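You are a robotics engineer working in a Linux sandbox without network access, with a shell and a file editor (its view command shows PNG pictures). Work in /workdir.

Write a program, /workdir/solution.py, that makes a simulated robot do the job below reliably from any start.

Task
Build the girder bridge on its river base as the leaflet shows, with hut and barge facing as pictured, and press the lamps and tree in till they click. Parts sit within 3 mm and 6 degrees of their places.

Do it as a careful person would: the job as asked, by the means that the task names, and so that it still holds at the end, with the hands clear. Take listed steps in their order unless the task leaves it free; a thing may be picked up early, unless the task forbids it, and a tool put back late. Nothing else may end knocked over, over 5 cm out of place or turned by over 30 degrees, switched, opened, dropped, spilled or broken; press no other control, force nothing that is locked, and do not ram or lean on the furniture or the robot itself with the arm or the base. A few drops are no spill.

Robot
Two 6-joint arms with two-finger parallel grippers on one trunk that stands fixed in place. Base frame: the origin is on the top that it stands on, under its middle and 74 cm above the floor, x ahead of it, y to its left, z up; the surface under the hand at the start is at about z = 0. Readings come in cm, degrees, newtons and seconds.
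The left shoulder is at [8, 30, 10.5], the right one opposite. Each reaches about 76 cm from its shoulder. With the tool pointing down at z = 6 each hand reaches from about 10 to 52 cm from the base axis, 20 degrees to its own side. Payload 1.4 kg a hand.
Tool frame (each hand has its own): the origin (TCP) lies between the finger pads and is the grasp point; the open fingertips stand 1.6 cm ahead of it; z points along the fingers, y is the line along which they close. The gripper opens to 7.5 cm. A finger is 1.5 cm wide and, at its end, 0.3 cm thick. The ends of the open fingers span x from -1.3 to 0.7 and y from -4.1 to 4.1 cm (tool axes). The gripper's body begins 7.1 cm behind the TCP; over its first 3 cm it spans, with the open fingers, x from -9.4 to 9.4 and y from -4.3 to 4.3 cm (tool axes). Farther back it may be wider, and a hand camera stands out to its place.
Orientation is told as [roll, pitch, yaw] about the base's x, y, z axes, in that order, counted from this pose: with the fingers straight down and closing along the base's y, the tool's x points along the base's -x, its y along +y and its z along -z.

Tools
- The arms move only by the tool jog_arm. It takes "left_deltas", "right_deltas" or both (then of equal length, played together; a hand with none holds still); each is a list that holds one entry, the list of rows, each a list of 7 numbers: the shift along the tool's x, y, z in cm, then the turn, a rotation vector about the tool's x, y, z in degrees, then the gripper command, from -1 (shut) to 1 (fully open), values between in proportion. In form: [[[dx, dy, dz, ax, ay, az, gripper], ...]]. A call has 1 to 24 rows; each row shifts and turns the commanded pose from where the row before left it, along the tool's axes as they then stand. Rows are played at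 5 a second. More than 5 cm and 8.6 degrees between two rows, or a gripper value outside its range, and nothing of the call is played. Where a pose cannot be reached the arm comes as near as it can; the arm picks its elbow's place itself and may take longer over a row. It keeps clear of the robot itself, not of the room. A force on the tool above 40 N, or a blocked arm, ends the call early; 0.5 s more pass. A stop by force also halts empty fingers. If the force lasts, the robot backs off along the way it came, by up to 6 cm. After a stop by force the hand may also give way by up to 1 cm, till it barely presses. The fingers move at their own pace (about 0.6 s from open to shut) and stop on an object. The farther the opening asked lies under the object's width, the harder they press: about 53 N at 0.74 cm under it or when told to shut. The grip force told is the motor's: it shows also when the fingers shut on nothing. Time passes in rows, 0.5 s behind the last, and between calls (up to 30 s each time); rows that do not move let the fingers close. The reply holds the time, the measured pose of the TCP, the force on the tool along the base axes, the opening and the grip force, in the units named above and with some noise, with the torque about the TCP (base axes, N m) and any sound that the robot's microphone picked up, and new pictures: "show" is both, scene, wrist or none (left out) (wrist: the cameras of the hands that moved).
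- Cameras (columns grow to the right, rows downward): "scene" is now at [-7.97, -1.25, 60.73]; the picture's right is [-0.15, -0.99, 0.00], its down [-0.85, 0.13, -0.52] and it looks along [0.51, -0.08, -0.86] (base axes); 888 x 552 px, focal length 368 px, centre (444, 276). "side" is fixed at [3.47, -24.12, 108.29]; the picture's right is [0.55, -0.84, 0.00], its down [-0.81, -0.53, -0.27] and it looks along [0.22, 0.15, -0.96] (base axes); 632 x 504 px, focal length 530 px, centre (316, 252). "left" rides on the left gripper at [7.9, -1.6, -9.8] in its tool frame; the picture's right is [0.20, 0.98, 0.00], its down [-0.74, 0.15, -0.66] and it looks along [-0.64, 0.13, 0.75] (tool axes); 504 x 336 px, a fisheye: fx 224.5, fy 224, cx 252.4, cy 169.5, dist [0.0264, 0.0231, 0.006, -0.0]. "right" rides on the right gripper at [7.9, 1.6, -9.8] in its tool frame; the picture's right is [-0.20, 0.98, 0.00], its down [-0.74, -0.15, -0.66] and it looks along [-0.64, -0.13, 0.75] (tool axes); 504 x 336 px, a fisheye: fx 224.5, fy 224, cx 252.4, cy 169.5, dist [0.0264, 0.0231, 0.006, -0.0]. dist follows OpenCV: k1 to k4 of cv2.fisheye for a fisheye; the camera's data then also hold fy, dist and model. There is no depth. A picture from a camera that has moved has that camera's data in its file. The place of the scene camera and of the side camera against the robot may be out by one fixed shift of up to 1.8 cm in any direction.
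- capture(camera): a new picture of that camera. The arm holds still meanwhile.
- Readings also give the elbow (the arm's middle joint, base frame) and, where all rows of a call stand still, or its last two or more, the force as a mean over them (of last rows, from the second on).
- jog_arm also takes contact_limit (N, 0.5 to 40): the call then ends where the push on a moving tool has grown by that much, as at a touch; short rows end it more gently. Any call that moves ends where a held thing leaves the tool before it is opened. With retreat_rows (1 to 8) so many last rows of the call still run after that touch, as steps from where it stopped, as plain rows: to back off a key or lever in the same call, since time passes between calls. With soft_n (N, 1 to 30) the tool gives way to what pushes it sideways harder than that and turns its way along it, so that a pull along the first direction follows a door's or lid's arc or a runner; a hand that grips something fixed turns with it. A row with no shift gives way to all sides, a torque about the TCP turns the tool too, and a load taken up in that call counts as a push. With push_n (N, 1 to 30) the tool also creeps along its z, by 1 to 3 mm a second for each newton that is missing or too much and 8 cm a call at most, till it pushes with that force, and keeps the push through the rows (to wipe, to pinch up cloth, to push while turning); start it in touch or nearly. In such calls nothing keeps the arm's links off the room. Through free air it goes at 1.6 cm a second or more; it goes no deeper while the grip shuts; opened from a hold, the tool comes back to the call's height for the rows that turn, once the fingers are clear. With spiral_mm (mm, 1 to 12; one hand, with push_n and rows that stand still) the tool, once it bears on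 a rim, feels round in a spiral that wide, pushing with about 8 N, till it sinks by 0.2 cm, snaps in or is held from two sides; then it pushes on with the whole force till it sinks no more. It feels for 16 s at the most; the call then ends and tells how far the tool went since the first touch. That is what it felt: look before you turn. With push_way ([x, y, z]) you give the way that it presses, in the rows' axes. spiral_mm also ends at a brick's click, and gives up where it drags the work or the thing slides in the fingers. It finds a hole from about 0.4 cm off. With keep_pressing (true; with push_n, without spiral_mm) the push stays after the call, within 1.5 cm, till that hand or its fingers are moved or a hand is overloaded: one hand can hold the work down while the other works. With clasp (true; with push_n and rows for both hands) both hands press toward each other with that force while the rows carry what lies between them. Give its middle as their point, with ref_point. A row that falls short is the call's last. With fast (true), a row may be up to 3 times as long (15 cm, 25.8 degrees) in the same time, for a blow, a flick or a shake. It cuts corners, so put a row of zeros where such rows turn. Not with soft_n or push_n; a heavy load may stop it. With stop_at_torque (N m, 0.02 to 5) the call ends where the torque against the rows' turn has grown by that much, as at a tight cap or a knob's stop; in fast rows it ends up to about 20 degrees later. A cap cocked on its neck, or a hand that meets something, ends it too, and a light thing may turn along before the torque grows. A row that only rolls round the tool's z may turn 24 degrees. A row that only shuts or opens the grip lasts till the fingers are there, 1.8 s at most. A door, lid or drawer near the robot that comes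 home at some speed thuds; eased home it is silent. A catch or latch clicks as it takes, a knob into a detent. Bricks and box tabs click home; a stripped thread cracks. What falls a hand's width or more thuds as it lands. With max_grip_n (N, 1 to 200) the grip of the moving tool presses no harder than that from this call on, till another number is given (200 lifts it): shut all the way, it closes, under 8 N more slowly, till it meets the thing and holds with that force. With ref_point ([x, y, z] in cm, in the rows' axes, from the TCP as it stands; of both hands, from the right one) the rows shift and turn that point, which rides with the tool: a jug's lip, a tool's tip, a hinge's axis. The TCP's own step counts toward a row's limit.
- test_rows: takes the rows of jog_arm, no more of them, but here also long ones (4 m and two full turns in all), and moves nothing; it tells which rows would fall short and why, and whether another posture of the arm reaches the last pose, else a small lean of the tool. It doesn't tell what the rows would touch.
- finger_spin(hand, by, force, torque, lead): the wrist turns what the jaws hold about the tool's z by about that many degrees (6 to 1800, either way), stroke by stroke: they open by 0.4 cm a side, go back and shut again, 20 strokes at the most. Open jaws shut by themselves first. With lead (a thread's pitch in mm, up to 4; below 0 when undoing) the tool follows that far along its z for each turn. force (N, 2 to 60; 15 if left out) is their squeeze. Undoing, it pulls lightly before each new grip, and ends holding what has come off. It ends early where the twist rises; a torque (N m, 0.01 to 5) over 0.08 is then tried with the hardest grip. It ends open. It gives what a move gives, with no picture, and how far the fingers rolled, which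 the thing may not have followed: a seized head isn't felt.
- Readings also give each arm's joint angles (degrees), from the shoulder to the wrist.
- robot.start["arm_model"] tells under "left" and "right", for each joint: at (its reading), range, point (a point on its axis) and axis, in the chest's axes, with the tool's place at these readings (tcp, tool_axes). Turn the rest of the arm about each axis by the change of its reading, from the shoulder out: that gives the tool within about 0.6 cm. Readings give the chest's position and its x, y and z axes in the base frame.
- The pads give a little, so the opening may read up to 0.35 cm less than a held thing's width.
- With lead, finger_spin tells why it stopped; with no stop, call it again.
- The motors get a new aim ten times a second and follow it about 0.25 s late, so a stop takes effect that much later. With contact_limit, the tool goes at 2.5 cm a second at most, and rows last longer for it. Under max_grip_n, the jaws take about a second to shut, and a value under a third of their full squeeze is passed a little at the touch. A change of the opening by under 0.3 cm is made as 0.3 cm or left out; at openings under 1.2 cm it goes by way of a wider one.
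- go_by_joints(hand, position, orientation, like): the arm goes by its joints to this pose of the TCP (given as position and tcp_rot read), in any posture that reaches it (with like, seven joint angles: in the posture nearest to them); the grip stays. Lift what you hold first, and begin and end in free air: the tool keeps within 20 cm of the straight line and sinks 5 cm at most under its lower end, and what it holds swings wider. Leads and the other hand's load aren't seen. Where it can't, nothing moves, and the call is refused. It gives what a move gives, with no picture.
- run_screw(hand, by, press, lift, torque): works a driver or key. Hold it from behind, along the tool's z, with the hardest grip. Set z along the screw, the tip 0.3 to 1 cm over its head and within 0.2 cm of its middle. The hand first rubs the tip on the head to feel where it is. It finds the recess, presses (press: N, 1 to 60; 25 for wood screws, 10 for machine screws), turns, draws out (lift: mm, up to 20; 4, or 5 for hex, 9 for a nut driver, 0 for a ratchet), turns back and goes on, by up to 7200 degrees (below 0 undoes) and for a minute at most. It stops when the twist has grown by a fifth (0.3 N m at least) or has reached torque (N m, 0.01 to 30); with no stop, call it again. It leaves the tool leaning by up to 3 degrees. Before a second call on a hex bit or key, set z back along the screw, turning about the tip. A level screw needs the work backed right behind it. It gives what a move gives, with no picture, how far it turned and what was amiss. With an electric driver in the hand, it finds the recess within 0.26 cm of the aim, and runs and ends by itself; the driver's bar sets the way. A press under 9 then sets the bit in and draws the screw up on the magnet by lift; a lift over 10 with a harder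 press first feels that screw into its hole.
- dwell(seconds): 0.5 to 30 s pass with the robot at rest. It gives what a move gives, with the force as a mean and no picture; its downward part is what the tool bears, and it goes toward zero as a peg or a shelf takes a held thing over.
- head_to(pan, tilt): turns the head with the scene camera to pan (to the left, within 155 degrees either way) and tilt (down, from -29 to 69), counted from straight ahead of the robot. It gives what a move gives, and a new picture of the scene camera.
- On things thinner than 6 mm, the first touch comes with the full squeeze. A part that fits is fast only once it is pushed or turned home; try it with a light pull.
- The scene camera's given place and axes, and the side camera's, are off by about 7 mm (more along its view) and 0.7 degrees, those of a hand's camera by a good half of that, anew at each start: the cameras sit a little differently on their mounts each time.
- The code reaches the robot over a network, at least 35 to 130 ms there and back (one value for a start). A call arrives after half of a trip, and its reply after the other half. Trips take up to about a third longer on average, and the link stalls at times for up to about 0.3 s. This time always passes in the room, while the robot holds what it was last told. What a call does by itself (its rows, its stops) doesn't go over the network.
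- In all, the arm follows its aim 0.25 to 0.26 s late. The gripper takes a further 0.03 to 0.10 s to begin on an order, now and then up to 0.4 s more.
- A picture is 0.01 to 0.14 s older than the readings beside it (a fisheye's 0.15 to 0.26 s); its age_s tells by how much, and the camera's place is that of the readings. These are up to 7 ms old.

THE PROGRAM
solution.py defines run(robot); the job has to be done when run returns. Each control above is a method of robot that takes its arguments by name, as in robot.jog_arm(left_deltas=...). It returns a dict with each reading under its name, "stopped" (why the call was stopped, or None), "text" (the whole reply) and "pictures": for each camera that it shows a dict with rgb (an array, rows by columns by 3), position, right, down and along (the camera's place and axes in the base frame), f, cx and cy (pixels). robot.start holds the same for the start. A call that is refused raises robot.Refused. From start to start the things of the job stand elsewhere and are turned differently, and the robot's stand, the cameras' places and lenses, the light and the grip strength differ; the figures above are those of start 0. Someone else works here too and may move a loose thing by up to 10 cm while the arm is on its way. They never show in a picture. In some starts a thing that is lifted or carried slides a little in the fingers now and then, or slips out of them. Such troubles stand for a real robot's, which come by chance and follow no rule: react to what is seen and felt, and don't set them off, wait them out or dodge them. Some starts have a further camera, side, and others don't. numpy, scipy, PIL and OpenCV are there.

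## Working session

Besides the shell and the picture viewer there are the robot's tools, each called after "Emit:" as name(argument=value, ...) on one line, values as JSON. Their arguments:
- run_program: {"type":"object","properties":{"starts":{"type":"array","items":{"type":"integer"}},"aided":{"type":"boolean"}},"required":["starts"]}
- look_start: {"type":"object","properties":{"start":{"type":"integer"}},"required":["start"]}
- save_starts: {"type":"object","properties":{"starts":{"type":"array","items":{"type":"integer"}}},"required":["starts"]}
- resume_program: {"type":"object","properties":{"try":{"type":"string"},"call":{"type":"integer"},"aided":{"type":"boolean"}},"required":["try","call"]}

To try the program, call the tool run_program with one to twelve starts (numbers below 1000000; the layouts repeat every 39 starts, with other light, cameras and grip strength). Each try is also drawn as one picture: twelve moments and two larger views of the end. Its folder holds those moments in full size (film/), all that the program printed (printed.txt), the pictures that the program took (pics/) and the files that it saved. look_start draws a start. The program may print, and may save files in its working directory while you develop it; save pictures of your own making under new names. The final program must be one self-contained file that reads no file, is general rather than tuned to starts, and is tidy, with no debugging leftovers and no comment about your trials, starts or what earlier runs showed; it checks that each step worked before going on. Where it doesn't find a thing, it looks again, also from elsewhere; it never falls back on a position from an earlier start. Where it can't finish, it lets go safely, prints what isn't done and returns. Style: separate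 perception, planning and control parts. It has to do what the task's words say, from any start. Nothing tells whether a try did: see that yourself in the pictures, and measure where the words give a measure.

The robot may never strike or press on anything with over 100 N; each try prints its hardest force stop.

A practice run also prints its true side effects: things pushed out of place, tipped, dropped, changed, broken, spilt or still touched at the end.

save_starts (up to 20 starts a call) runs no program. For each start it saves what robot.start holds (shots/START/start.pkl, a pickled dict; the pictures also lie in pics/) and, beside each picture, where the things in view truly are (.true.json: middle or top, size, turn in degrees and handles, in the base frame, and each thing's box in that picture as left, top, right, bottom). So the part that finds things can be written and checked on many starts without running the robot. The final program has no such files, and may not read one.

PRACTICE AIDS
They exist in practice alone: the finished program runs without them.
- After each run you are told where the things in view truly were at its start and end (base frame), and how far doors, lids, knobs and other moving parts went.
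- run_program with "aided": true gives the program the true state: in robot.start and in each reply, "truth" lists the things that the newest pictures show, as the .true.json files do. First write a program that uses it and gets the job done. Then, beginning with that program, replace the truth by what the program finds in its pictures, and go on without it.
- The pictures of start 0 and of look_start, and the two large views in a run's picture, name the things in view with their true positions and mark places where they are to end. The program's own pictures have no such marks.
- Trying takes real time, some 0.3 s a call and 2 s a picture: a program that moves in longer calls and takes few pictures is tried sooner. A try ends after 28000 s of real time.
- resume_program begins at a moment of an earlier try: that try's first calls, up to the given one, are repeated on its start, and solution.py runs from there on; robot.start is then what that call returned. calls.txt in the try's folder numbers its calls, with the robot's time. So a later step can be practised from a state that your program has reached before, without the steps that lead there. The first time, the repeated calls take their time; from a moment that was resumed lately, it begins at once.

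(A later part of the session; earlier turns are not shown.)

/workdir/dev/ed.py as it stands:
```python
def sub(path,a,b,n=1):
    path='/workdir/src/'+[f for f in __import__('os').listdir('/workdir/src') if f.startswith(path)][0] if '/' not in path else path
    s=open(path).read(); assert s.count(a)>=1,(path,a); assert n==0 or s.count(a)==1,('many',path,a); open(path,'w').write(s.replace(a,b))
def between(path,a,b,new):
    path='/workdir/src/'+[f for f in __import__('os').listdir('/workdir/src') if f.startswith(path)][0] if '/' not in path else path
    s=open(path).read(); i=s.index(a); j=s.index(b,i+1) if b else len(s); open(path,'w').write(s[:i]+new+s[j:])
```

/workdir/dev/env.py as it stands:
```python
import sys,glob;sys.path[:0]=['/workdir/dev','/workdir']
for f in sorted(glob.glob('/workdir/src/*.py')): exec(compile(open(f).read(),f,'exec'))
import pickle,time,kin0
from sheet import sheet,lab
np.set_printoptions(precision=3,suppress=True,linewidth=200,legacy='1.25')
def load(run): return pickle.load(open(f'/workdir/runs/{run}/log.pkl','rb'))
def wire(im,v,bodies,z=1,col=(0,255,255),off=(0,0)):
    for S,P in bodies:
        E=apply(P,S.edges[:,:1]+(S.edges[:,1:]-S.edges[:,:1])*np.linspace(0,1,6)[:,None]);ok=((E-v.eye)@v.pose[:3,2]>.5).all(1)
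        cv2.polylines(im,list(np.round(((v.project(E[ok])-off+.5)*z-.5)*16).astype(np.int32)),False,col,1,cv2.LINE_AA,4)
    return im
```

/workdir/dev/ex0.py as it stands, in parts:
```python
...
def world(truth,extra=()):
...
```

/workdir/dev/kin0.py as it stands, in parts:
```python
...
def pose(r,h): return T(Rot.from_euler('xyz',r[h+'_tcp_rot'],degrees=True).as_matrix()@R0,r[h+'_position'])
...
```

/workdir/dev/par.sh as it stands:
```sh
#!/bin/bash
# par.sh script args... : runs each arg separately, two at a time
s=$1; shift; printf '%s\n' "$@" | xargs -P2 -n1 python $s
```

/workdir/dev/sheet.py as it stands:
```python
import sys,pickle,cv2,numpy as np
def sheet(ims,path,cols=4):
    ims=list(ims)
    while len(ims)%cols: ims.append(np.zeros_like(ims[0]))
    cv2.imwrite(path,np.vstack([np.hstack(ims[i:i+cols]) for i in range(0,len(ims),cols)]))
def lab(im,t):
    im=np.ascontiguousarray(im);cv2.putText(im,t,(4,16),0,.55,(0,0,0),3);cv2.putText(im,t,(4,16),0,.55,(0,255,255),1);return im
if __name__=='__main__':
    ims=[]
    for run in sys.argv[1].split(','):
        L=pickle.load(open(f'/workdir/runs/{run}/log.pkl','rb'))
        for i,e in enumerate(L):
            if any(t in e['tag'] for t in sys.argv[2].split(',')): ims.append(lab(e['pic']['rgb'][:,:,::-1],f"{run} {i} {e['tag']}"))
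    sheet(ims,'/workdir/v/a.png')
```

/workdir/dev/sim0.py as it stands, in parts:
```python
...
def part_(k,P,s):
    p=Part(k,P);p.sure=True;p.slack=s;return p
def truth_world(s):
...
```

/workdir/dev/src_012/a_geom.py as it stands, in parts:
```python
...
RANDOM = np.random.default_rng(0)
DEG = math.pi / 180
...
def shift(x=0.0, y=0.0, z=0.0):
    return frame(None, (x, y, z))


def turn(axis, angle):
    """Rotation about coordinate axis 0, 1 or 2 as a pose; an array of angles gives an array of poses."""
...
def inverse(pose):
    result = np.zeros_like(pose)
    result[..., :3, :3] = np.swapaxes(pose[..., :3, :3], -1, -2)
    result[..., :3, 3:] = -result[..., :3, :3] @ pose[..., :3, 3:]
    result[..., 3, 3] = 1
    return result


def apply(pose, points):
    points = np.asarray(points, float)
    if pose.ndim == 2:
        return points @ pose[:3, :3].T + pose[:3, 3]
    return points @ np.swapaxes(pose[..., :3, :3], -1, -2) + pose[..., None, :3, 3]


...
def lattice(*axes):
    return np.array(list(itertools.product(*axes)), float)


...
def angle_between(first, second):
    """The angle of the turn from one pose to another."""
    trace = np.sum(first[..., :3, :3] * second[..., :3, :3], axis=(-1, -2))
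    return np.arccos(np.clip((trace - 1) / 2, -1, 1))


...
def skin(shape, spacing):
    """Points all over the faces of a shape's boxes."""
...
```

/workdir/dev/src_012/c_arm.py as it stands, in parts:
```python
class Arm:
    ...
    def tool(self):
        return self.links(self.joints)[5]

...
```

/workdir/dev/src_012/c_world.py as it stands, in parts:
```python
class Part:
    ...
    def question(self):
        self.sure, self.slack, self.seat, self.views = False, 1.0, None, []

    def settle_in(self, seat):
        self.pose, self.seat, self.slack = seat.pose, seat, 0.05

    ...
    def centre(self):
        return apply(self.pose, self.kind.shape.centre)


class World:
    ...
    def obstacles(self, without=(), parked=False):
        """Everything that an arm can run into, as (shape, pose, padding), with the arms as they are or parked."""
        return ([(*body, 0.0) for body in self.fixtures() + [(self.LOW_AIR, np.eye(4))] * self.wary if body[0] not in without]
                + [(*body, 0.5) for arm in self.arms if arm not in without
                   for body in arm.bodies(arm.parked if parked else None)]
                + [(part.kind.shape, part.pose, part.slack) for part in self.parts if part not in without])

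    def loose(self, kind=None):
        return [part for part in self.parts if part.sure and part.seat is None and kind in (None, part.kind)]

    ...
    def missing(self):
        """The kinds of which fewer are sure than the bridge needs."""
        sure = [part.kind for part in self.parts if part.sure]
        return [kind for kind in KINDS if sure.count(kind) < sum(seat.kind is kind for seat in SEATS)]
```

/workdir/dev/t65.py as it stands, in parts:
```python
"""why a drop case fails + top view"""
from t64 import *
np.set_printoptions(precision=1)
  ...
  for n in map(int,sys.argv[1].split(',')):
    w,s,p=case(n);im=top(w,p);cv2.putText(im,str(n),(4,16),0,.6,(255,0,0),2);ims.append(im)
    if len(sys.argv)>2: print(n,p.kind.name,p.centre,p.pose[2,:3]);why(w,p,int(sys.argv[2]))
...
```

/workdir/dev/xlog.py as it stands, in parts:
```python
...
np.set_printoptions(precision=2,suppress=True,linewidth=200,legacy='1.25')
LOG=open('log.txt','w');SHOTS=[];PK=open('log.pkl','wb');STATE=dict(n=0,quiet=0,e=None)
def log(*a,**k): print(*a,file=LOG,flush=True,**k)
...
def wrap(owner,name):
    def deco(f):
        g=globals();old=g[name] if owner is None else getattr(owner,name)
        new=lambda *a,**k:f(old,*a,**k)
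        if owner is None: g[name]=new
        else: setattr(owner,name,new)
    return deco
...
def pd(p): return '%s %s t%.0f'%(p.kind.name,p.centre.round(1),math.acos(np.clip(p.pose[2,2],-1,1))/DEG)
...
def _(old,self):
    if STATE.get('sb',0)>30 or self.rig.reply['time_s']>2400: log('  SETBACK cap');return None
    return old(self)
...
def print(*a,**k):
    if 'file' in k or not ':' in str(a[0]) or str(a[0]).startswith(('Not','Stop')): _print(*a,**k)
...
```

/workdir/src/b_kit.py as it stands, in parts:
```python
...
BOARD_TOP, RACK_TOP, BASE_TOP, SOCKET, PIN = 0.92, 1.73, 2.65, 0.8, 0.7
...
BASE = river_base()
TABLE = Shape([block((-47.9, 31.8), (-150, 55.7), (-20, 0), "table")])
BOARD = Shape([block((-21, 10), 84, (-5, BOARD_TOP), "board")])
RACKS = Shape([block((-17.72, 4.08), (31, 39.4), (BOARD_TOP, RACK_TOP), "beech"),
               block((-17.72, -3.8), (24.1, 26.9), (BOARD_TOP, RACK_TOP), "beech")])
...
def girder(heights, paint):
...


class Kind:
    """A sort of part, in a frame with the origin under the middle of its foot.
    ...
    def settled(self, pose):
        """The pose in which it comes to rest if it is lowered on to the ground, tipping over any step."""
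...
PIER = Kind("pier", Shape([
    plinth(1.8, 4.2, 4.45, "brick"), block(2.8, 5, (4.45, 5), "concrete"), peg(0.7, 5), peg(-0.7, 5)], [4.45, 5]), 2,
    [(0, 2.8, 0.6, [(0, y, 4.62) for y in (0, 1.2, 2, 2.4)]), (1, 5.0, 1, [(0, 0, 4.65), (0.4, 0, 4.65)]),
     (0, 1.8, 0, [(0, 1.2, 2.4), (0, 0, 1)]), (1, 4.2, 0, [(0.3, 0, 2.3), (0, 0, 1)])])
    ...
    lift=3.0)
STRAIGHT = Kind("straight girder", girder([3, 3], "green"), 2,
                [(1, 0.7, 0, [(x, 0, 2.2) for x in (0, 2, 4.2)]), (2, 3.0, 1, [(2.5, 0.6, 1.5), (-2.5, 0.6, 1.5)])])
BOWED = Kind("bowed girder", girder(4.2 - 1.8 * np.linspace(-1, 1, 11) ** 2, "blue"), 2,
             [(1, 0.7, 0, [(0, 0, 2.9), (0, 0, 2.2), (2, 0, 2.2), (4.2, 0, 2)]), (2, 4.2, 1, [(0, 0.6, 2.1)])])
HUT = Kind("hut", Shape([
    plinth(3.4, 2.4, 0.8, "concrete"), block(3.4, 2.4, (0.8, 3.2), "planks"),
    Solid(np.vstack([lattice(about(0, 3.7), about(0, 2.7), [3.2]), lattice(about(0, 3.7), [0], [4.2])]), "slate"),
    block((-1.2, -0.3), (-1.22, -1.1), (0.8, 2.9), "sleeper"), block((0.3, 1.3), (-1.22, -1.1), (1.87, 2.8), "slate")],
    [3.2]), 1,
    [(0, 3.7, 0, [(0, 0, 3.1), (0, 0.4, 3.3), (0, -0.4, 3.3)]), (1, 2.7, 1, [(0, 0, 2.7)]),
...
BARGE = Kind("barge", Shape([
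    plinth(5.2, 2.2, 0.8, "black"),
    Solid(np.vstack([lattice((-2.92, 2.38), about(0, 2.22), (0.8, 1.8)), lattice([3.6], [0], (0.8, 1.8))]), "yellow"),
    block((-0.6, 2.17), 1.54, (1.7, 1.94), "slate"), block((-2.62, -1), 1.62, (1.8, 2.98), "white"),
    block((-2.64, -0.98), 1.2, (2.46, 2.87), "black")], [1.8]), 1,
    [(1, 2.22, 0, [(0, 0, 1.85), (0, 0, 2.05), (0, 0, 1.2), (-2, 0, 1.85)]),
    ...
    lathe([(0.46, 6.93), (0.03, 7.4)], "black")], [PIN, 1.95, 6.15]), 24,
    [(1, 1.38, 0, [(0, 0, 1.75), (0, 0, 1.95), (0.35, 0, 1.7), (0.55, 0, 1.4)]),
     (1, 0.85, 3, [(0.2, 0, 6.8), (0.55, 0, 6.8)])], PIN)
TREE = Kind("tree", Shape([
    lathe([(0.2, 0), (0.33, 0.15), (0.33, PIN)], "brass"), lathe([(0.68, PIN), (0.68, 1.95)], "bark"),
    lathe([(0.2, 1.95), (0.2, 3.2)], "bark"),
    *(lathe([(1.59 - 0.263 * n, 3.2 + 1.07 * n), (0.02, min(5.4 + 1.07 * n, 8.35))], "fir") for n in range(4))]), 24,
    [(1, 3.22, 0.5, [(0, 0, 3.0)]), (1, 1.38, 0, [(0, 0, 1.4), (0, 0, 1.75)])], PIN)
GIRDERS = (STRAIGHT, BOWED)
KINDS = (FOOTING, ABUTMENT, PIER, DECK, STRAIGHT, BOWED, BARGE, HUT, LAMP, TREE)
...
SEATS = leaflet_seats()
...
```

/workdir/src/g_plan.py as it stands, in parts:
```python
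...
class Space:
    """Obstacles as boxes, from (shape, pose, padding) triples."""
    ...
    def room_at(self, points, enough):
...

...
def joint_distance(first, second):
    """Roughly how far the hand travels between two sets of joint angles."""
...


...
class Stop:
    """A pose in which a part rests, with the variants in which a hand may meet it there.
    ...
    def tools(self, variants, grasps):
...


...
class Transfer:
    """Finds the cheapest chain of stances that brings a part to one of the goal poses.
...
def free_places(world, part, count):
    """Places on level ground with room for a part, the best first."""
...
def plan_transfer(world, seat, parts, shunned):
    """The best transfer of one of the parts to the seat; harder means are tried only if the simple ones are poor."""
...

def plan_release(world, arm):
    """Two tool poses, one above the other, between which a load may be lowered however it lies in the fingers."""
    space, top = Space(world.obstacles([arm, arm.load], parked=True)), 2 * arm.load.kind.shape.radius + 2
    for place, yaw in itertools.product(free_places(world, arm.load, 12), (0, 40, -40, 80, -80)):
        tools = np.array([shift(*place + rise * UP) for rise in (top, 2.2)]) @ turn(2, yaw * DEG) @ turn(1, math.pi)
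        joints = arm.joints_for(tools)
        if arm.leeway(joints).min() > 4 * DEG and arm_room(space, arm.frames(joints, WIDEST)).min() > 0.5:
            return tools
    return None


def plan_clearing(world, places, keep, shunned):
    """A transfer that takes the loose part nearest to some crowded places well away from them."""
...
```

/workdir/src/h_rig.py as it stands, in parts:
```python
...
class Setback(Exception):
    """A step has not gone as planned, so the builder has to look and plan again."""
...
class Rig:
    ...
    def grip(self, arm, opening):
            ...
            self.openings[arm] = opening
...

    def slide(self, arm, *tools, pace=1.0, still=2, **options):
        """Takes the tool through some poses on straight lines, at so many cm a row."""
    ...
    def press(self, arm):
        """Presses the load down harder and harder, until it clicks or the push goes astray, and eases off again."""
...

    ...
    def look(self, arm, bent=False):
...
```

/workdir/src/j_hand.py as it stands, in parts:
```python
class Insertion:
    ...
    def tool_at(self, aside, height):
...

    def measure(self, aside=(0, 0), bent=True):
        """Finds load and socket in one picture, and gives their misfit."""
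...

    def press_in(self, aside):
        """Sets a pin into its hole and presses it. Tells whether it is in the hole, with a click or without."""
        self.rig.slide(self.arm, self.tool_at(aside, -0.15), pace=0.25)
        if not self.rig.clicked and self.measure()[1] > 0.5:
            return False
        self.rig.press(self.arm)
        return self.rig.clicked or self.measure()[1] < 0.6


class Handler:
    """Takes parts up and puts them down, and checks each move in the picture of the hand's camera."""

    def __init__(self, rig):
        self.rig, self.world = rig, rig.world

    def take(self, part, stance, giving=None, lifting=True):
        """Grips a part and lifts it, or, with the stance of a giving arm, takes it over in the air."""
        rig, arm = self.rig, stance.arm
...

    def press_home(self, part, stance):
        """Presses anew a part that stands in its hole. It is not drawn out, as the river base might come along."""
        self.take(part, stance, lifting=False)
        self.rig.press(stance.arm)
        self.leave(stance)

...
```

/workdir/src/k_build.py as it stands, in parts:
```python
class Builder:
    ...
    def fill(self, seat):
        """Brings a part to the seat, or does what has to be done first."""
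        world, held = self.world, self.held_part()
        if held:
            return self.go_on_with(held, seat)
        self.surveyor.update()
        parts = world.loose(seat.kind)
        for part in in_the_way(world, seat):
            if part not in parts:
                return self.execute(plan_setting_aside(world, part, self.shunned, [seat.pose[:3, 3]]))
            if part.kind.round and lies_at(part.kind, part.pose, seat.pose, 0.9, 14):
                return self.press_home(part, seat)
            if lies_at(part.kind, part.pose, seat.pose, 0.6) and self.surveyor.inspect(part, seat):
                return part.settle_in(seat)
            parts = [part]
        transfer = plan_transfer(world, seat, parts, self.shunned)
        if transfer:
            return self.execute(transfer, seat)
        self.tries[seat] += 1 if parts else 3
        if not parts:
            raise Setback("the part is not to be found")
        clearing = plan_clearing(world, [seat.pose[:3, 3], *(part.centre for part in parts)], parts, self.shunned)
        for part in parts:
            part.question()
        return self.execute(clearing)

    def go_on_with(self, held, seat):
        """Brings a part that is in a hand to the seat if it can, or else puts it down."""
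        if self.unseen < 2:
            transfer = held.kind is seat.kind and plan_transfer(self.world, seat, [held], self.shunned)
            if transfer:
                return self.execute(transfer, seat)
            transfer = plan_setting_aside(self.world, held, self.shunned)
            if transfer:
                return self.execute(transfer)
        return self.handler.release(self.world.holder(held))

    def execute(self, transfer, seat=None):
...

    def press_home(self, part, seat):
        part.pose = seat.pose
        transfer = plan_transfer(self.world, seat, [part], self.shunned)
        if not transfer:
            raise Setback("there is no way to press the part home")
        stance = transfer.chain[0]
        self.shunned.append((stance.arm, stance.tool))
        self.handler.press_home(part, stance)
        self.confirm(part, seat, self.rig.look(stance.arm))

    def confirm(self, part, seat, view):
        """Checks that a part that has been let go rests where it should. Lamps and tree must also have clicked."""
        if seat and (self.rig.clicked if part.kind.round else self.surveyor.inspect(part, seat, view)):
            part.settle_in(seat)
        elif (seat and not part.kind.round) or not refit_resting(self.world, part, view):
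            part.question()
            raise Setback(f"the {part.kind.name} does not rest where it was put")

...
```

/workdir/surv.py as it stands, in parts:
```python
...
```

View /workdir/v/a.png

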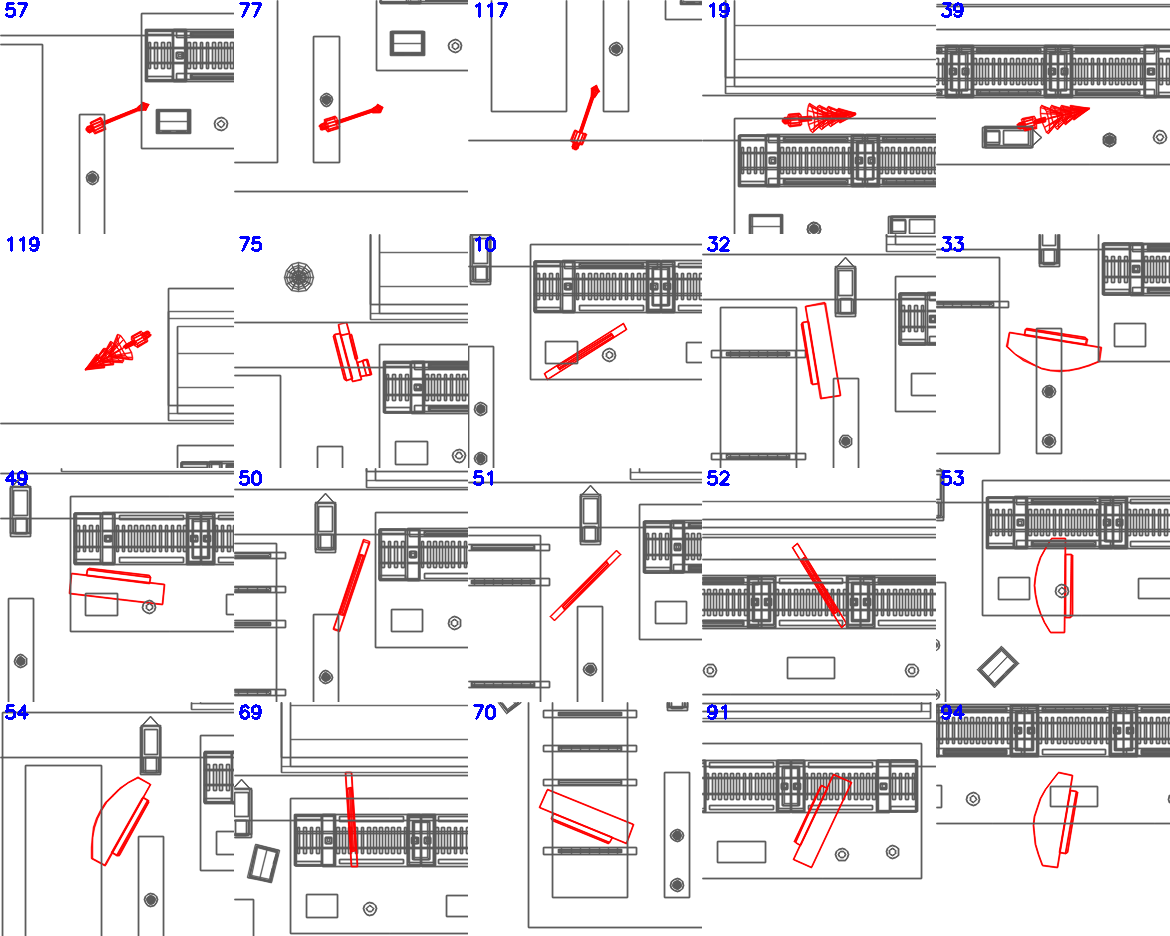

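```bash
cd /workdir/dev; cat > e1.py <<'EOF'
from ed import *
between('b_','STRAIGHT = Kind(','HUT = Kind(','''STRAIGHT = Kind("straight girder", girder([3, 3], "green"), 2,
                [(1, 0.7, 0, [(x, 0, 2.2) for x in (0, 2, 4.2)]), (2, 3.0, 1, lattice((-2.7, 2.7), (0.6, 0.75), [1.5])),
                 (2, 2.2, 1, lattice((-4.6, 4.6), (0.6, 0.75), [1.9]))])
BOWED = Kind("bowed girder", girder(4.2 - 1.8 * np.linspace(-1, 1, 11) ** 2, "blue"), 2,
             [(1, 0.7, 0, [(0, 0, 2.9), (0, 0, 2.2), (2, 0, 2.2), (4.2, 0, 2)]),
              (2, 4.2, 1, lattice([0], (0.6, 0.75), [2.1])), (2, 4.0, 1.5, lattice((-2.1, 2.1), (0.6, 0.75), [2]))])
''')
sub('b_','(0.55, 0, 1.4)]),\n     (1, 0.85, 3, [(0.2, 0, 6.8), (0.55, 0, 6.8)])','(0.55, 0, 1.4)]),\n     (1, 0.85, 6, [(0.2, 0, 6.8), (0.55, 0, 6.8)])')
sub('g_','''def plan_release(world, arm):''','''def plan_grip(world, part, shunned):
    """The best stance for gripping a part where it is, whatever is to follow; None if there is none."""
    chain = Transfer(world, part, [Stop(part.kind, part.pose, skew=True)], skew=True, shunned=shunned).chain
    return chain and chain[0]


def plan_release(world, arm):''')
sub('g_','''    for place, yaw in itertools.product(free_places(world, arm.load, 12), (0, 40, -40, 80, -80)):
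''','''    for place, yaw in itertools.product(free_places(world, arm.load, 12), RANDOM.uniform(-90, 90, 6)):
''')
between('k_','    def press_home(','    def confirm(','''    def press_home(self, part, seat):
        part.pose = seat.pose
        stance = self.fresh_grip(part)
        self.handler.press_home(part, stance)
        self.confirm(part, seat, self.rig.look(stance.arm))

    def fresh_grip(self, part):
        stance = plan_grip(self.world, part, self.shunned)
        if not stance:
            part.question()
            raise Setback(f"there is no way to grip the {part.kind.name}")
        self.shunned.append((stance.arm, stance.tool))
        return stance

''')
EOF
python e1.py; cat > t66.py <<'EOF'
"""realistic drop recovery: t66.py kindprefix from to"""
from sim0 import *
import env
def case(name,n):
    g=np.random.default_rng(n);env.RANDOM=np.random.default_rng(n);w=truth_world(int(g.integers(1,39)));w.wary=False
    for k,xy in ((BARGE,(6,25.5)),(TREE,(15,29)),(HUT,(15,40)),(PIER,(15,-30))):
        if k in w.missing(): w.parts.append(part_(k,k.settled(shift(*xy)),.3))
    for a in w.arms: a.joints=a.parked
    i=g.choice([i for i,s in enumerate(SEATS) if s.kind.name.startswith(name)])
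    for s in SEATS[:i]:
        if not w.loose(s.kind): w.parts.append(part_(s.kind,s.pose,0))
        L=w.loose(s.kind);L[g.integers(len(L))].settle_in(s)
    s=SEATS[i];k=s.kind;p=w.loose(k)[0];a=p.centre[:2];sp=Space([(x,y,0) for x,y,_ in w.obstacles([p,TABLE,BOARD,BASE,RACKS,*w.arms])])
    while True:
        xy=a+g.beta(1,2.2)*(s.pose[:2,3]-a)+g.normal(0,3.5,2);R=k.steady_rests;R=[r for r in R if r[2,2]<.9 and (k not in GIRDERS or abs(r[2,1])>.9)] or R
        P=k.settled(shift(*xy)@turn(2,g.uniform(0,7))@R[g.integers(len(R))])
        if sp.room_at(apply(P,skin(k.shape,.7)),1).min()>0 and xy[1]<53: break
    p.pose,p.slack=P,.3;return w,s,p
def txt(T): return '%.0f/%d%s'%(T.cost,len(T.chain)//2,'*'*(sum(x.in_air for x in T.chain)//2))
if __name__=='__main__':
  name,a,b=sys.argv[1].split(':');out=[];t=time.time()
  for n in range(int(a),int(b)):
    w,s,p=case(name,n);o='%d:'%n
    for _ in range(3):
        T=plan_transfer(w,s,[p],[])
        if T: o+=txt(T);break
        st=plan_grip(w,p,[])
        if not st: o+='NOGRIP';break
        A=st.arm;A.load,A.hold,A.gap=p,inverse(st.grasp),st.width;tools=plan_release(w,A);A.load,A.gap=None,7.5
        if tools is None: o+='NOROOM';break
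        P=tools[1]@A.hold;C=[r@x for r in p.kind.steady_rests for x in p.kind.symmetries];r=max(C,key=lambda r:r[2,:3]@P[2,:3])
        Y=turn(2,np.arange(36)*10*DEG)@r;p.pose=p.kind.settled(shift(*apply(P,p.kind.mass_centre)[:2])@Y[angle_between(Y,P).argmin()]);o+='s'
    else: o+='FAIL'
    out.append(o)
  print(name,*out,'%.0fs'%(time.time()-t))
EOF
timeout 570 ./par.sh t66.py stra:0:20 bowe:0:20 lamp:0:20 barg:0:14 tree:0:20
```

```text
bowe 0:20/3** 1:s13/2* 2:14/2* 3:14/2* 4:s13/2* 5:s14/2* 6:18/3** 7:13/2* 8:NOGRIP 9:19/3** 10:20/3** 11:14/2* 12:NOGRIP 13:13/2* 14:15/2* 15:13/2* 16:13/2* 17:s13/2* 18:14/2* 19:NOGRIP 27s
stra 0:18/2* 1:14/2* 2:14/2* 3:13/2* 4:16/2* 5:15/2* 6:16/2* 7:14/2* 8:18/3** 9:15/2* 10:19/2* 11:12/2* 12:15/2* 13:s12/2* 14:13/2* 15:15/2* 16:21/3** 17:17/2* 18:13/2* 19:21/3** 62s
barg 0:19/2 1:17/2* 2:NOGRIP 3:17/2* 4:19/2 5:24/3* 6:NOGRIP 7:11/1 8:s14/2* 9:NOGRIP 10:25/3* 11:16/2* 12:11/1 13:27/2 56s
tree 0:NOGRIP 1:NOGRIP 2:12/2 3:14/2 4:12/2 5:12/2 6:13/2 7:15/2 8:NOGRIP 9:NOGRIP 10:NOGRIP 11:12/2 12:16/2 13:13/2 14:16/2 15:NOGRIP 16:12/2 17:15/2 18:13/2 19:NOGRIP 39s
lamp 0:13/2* 1:13/2* 2:s12/2* 3:16/2* 4:18/1 5:NOGRIP 6:13/2* 7:14/1 8:NOGRIP 9:13/2* 10:17/1 11:s17/1 12:NOGRIP 13:15/2* 14:12/2* 15:16/1 16:12/2* 17:13/2* 18:12/2* 19:19/2* 196s
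```

```bash
cd /workdir/dev; sed -i 's/^from t64 import/from t66 import/; s/for n in map(int,sys.argv\[1\].split(.,.)):/for n in sys.argv[1].split(","):/; s/w,s,p=case(n);/w,s,p=case(n[:4],int(n[4:]));/' t65.py; python t65.py bowe8,bowe12,bowe19,barg2,barg6,barg9,tree0,tree1,tree8,tree9,tree10,tree15,tree19,lamp5,lamp8,lamp12 1
```

```text
bowe8 bowed girder [-4.4 30.9  2.1] [ 0. -1.  0.]
  l n0 lee 19.4 room -0.33 t0 [0.  0.6 2.1] bowed girder
bowe12 bowed girder [-4.6 22.   2.1] [-0.  -1.  -0.3]
  l n0 lee 52.0 room -0.24 t25 [0.  0.8 2.1] RACKS
  r n0 lee 16.9 room -0.71 t61 [4.2 0.  2. ] BOARD
bowe19 bowed girder [-3.4 22.8  1.6] [-0.  -1.   0.3]
  l n0 lee 27.4 room -0.71 t51 [0.  0.6 2.1] BASE
barg2 barge [ 1.6 11.3  3.8] [0. 1. 0.]
  l n0 lee 15.0 room -0.49 t10 [-1.8  0.3  1.5] bowed girder
  r n0 lee 37.1 room -0.53 t40 [-1.8  0.3  1.5] deck
barg6 barge [ 2.7 12.4  3.8] [0. 1. 0.]
  l n0 lee -1.4 room -0.49 t11 [-1.8  0.   3.1] straight girder
barg9 barge [-2.4  6.7  3.8] [-0.2  0.  -1. ]
  l n0 lee 17.8 room -0.23 t55 [0.  0.  1.2] footing
  r n0 lee 4.7 room -0.55 t65 [0.  0.  1.2] bowed girder
tree0 tree [ 1.2 -0.4  4. ] [ 1.   0.  -0.2]
  l n0 lee 26.1 room -0.44 t56 [0.  0.  1.8] deck
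  r n0 lee 13.6 room -0.60 t43 [0.  0.  1.4] footing
tree1 tree [ 8.6 10.5  3.4] [1. 0. 0.]
  l n0 lee 27.9 room -0.62 t38 [0. 0. 3.] abutment
  r n0 lee 27.3 room -0.55 t35 [0.  0.  1.8] bowed girder
tree8 tree [17.2 27.6  1.3] [ 1.   0.  -0.2]
  l n0 lee 12.4 room 0.01 t28 [0. 0. 3.] LEAFLET
tree9 tree [ 6.6 10.1  4. ] [ 1.   0.  -0.2]
  l n0 lee 16.1 room -0.43 t16 [0.  0.  1.4] deck
tree10 tree [ 5.9 10.8  4. ] [ 0.9 -0.3 -0.2]
  l n0 lee 22.4 room -0.39 t6 [0. 0. 3.] deck
  r n0 lee 1.7 room -0.91 t72 [0.  0.  1.4] footing
tree15 tree [12.1 23.   1.3] [ 1.   0.  -0.2]
  l n0 lee 61.3 room -0.01 t36 [0.  0.  1.4] BOARD
  r n0 lee 5.1 room -0.00 t46 [0.  0.  1.4] BOARD
tree19 tree [7.5 0.6 4. ] [ 1.  -0.  -0.3]
  l n0 lee 8.6 room -0.45 t18 [0. 0. 3.] bowed girder
  r n0 lee 10.0 room -0.64 t65 [0.  0.  1.4] abutment
lamp5 lamp [-3.7 10.8  3.3] [ 1. -0. -0.]
  l n0 lee 33.7 room -0.01 t52 [0.3 0.  1.7] BASE
  r n0 lee 8.3 room -0.65 t58 [0.6 0.  6.8] BASE
lamp8 lamp [-9.5 23.4  2. ] [ 0.9  0.3 -0.2]
  l n1 lee 22.5 room 0.07 t8 [0.6 0.  6.8] lamp
lamp12 lamp [-1.5 13.1  3.3] [ 1. -0. -0.]
  l n0 lee 49.1 room -0.47 t31 [0.6 0.  1.4] hut
  r n0 lee 8.6 room -0.40 t34 [0.6 0.  1.4] BASE
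```

View /workdir/v/a.png

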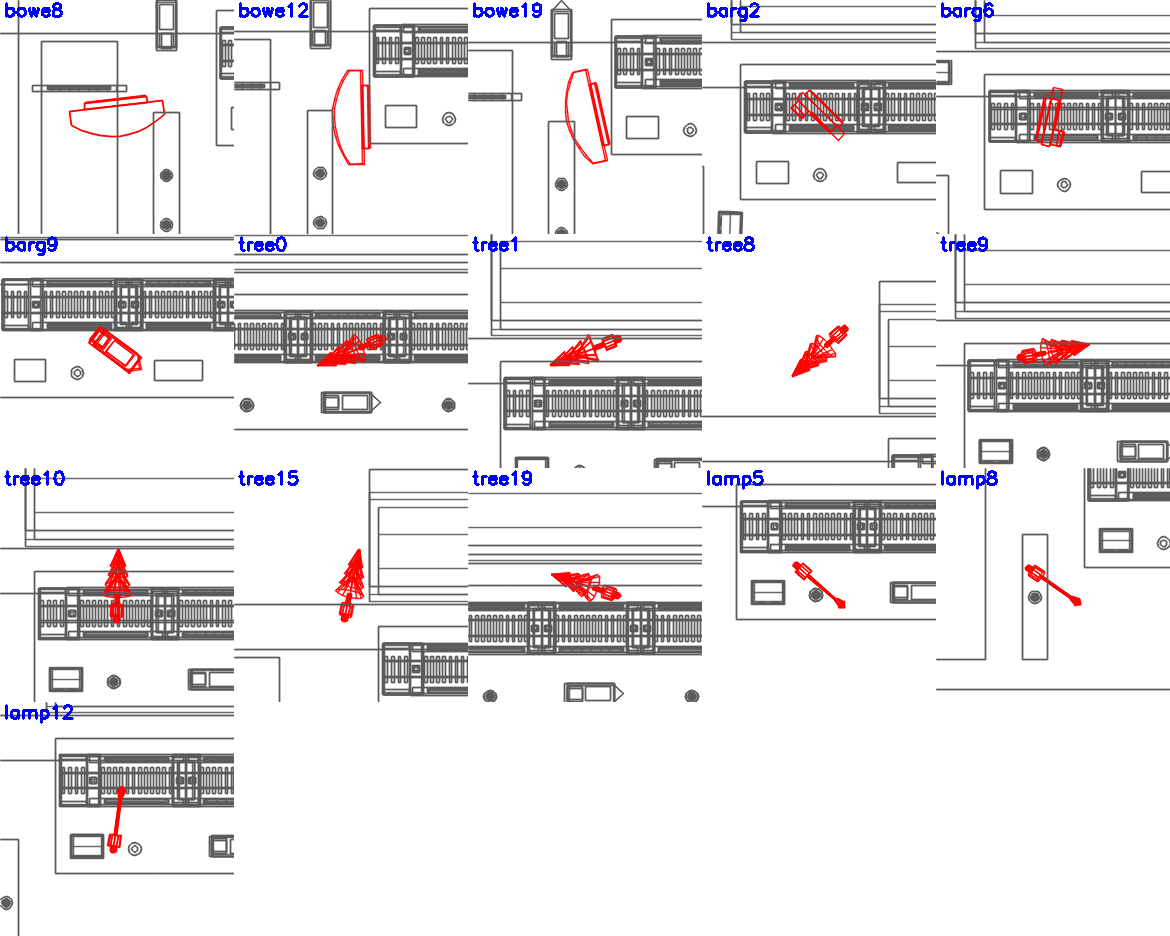

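```bash
cd /workdir/dev; cat > e1.py <<'EOF'
from ed import *
sub('b_','''    [(1, 3.22, 0.5, [(0, 0, 3.0)]), (1, 1.38, 0, [(0, 0, 1.4), (0, 0, 1.75)])], PIN)''','''    [(1, 3.22, 0.5, [(0, 0, 3.0)]), (1, 1.38, 0, [(0, 0, 1.4), (0, 0, 1.75)]), (1, 1.38, 1, [(0.5, 0, 1.4)]),
     (1, 2.13, 8, [(0.3, 0, 5.45)])], PIN)''')
between('j_','    def press_in(','class Handler','''    def press_in(self, aside):
        """Sets a pin into its hole, and presses it unless the hand is much aslant. Tells whether it is in the hole."""
        self.rig.slide(self.arm, self.tool_at(aside, -0.15), pace=0.25)
        if not self.rig.clicked and self.measure()[1] > 0.5:
            return False
        if self.arm.tool[2, 2] < -0.8:
            self.rig.press(self.arm)
        else:
            self.rig.slide(self.arm, self.tool_at((0, 0), -0.15), pace=0.25)
        return self.rig.clicked or self.measure()[1] < 0.6


''')
between('k_','''        clearing = plan_clearing(''','    def go_on_with','''        return self.make_room(seat, parts)

    def make_room(self, seat, parts):
        """Picks up a part that lies awkwardly in whatever way it can, or else moves what crowds the parts or the seat."""
        for part in parts:
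            if part.pose[2, 2] < 0.97 and (stance := self.fresh_grip(part)):
                return self.handler.take(part, stance)
        clearing = plan_clearing(self.world, [seat.pose[:3, 3], *(part.centre for part in parts)], parts, self.shunned)
        for part in parts:
            part.question()
        return self.execute(clearing)

''')
between('k_','    def press_home(','    def confirm(','''    def fresh_grip(self, part):
        """A stance for gripping a part where it is, if possible unlike the earlier ones; None if there is none."""
        stance = plan_grip(self.world, part, self.shunned)
        self.shunned += [(stance.arm, stance.tool)] if stance else []
        return stance

    def press_home(self, part, seat):
        part.pose = seat.pose
        stance = self.fresh_grip(part)
        if not stance:
            return self.make_room(seat, [part])
        self.handler.press_home(part, stance)
        return self.confirm(part, seat, self.rig.look(stance.arm))

''')
EOF
python e1.py; cat > xdrop.py <<'EOF'
# ---- practice only: forced drops
DROP=dict(names=DROP_NAMES,done=set(),seat=None,g=None)
@wrap(Builder,'fill')
def _(old,self,seat):
    DROP['seat']=seat
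    if DROP['g'] is None: DROP['g']=np.random.default_rng(int(abs(self.world.stand[0,3])*1e5))
    return old(self,seat)
@wrap(Rig,'follow')
def _(old,self,arm,path):
    s=DROP['seat']
    if arm.load and s not in DROP['done'] and any(n in s.name for n in DROP['names']):
        DROP['done'].add(s);J=np.array([arm.joints,*path]);d=np.concatenate([[0],np.cumsum(joint_distance(J[1:],J[:-1]))]);x=DROP['g'].beta(1.3,2.2)*d[-1]
        old(self,arm,[*J[1:][d[1:]<x],np.array([np.interp(x,d,c) for c in J.T])]);log('  SETBACK forced drop',pd(arm.load))
        self.grip(arm,min(arm.gap+1,7.5));self.grip(arm,0);raise Setback('still held')
    return old(self,arm,path)
if GHOST:
    GH=[s for s in SEATS if not any(n in s.name for n in GHOST)];SEATS[:]=[s for s in SEATS if s not in GH]
    @wrap(World,'obstacles')
    def _(old,self,*a,**k): return old(self,*a,**k)+[(s.kind.shape,s.pose,.05) for s in GH]
    @wrap(World,'missing')
    def _(old,self):
        sure=[p.kind for p in self.parts if p.sure];return [k for k in KINDS if sure.count(k)<sum(s.kind is k for s in SEATS+GH)]
EOF
sed -i "s/STATE.get('sb',0)>30 or self.rig.reply\['time_s'\]>2400/STATE.get('sb',0)>CAP[0] or self.rig.reply['time_s']>CAP[1]/; s/^LOG=open/CAP=[30,2400];LOG=open/" xlog.py; cat mk.sh; cd ..; (cat dev/xlog.py; echo "DROP_NAMES=['lamp'];GHOST=['lamp','tree'];CAP[:]=[16,900]"; cat dev/xdrop.py) > /tmp/x.py; dev/mk.sh /tmp/x.py; python -c "import solution"; cd dev; cat mock.py | head -30
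```

```text
#!/bin/bash
cd /workdir; python - src/*.py "$@" <<'P'
import sys,ast
s='\n\n\n'.join(open(f).read().strip('\n') for f in sys.argv[1:])+'\n';ast.parse(s);open('solution.py','w').write(s)
P
wc -l solution.py
2716 solution.py
"""kinematic mock: python mock.py layout [drop_call ...]"""
from sim0 import *
import os
s=int(sys.argv[1]);os.makedirs(f'/workdir/runs/000_start{s}',exist_ok=True);os.chdir(f'/workdir/runs/000_start{s}')
exec(compile(open('/workdir/dev/xlog.py').read(),'/workdir/dev/xlog.py','exec'),vars(sys.modules['env']));from env import run,log
class Mock:
    class Refused(Exception): pass
    def __init__(m):
        m.d=d=pickle.load(open(f'/workdir/shots/{s}/start.pkl','rb'));m.w=w=truth_world(s);m.t=0;m.n=0;m.start=d
        for k,xy in((BARGE,(6,25.5)),(TREE,(15,29))): w.parts.append(part_(k,k.settled(shift(*xy)),0))
        for a in w.arms: a.joints=a.told_joints(told_tool(d,a.hand));a.told_mount=inverse(told_tool(d,a.hand))@View(d['pictures'][a.hand]).pose
    def reply(m,text=''):
        r=dict(stopped=None,text=text,time_s=m.t);r['head pan, tilt']=m.d['head pan, tilt']
        for a in m.w.arms:
            T=a.told_tool(a.joints);R=T@turn(1,math.pi);h=a.hand
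            r.update({h+'_position':T[:3,3],h+'_tcp_rot':np.degrees([math.atan2(R[2,1],R[2,2]),-math.asin(R[2,0]),math.atan2(R[1,0],R[0,0])]),h+'_finger_gap':a.gap,h+'_ft_force':np.zeros(3)})
        return r
    def pic(m,name,told,true):
        p=dict(m.d['pictures'][name]);p.update(right=told[:3,0],down=told[:3,1],along=told[:3,2],position=told[:3,3]);v=View(p);v.pose=true
        px=np.stack(np.meshgrid(*map(np.arange,v.size)),-1).astype(float);_,o,pa,no=cast(m.w.bodies(),v.eye,v.rays(px).reshape(-1,3))
        p['rgb']=cv2.GaussianBlur(shade(pa,no[:,2]).reshape(*px.shape[:2],3).astype(np.uint8),(0,0),.9);return {name:p}
    def capture(m,camera):
        a=m.w.arms[HANDS.index(camera)];return dict(pictures=m.pic(camera,a.told_tool(a.joints)@a.told_mount,a.tool@a.mount))
    def head_to(m,pan,tilt):
        T=shift(-8,0,60)@turn(2,(pan-90)*DEG)@turn(0,(-90-tilt)*DEG);return dict(m.reply(),pictures=m.pic('scene',T,m.w.stand@T))
    def jog_arm(m,left_deltas=None,right_deltas=None,fast=False,push_n=0,**o):
        a=m.w.arms[left_deltas is None];T=a.told_tool(a.joints);rows=(left_deltas or right_deltas)[0];m.t+=.2*len(rows)+.6;b=m.w.arms[left_deltas is not None]
        for r in rows:
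            if np.linalg.norm(r[:3])>5*(1+2*fast) or np.linalg.norm(r[3:6])>8.6*(1+2*fast) or abs(r[6])>1: raise m.Refused('row %s'%r)
            T=T@twist(np.array(r[:6])*[1,1,1,DEG,DEG,DEG])
```

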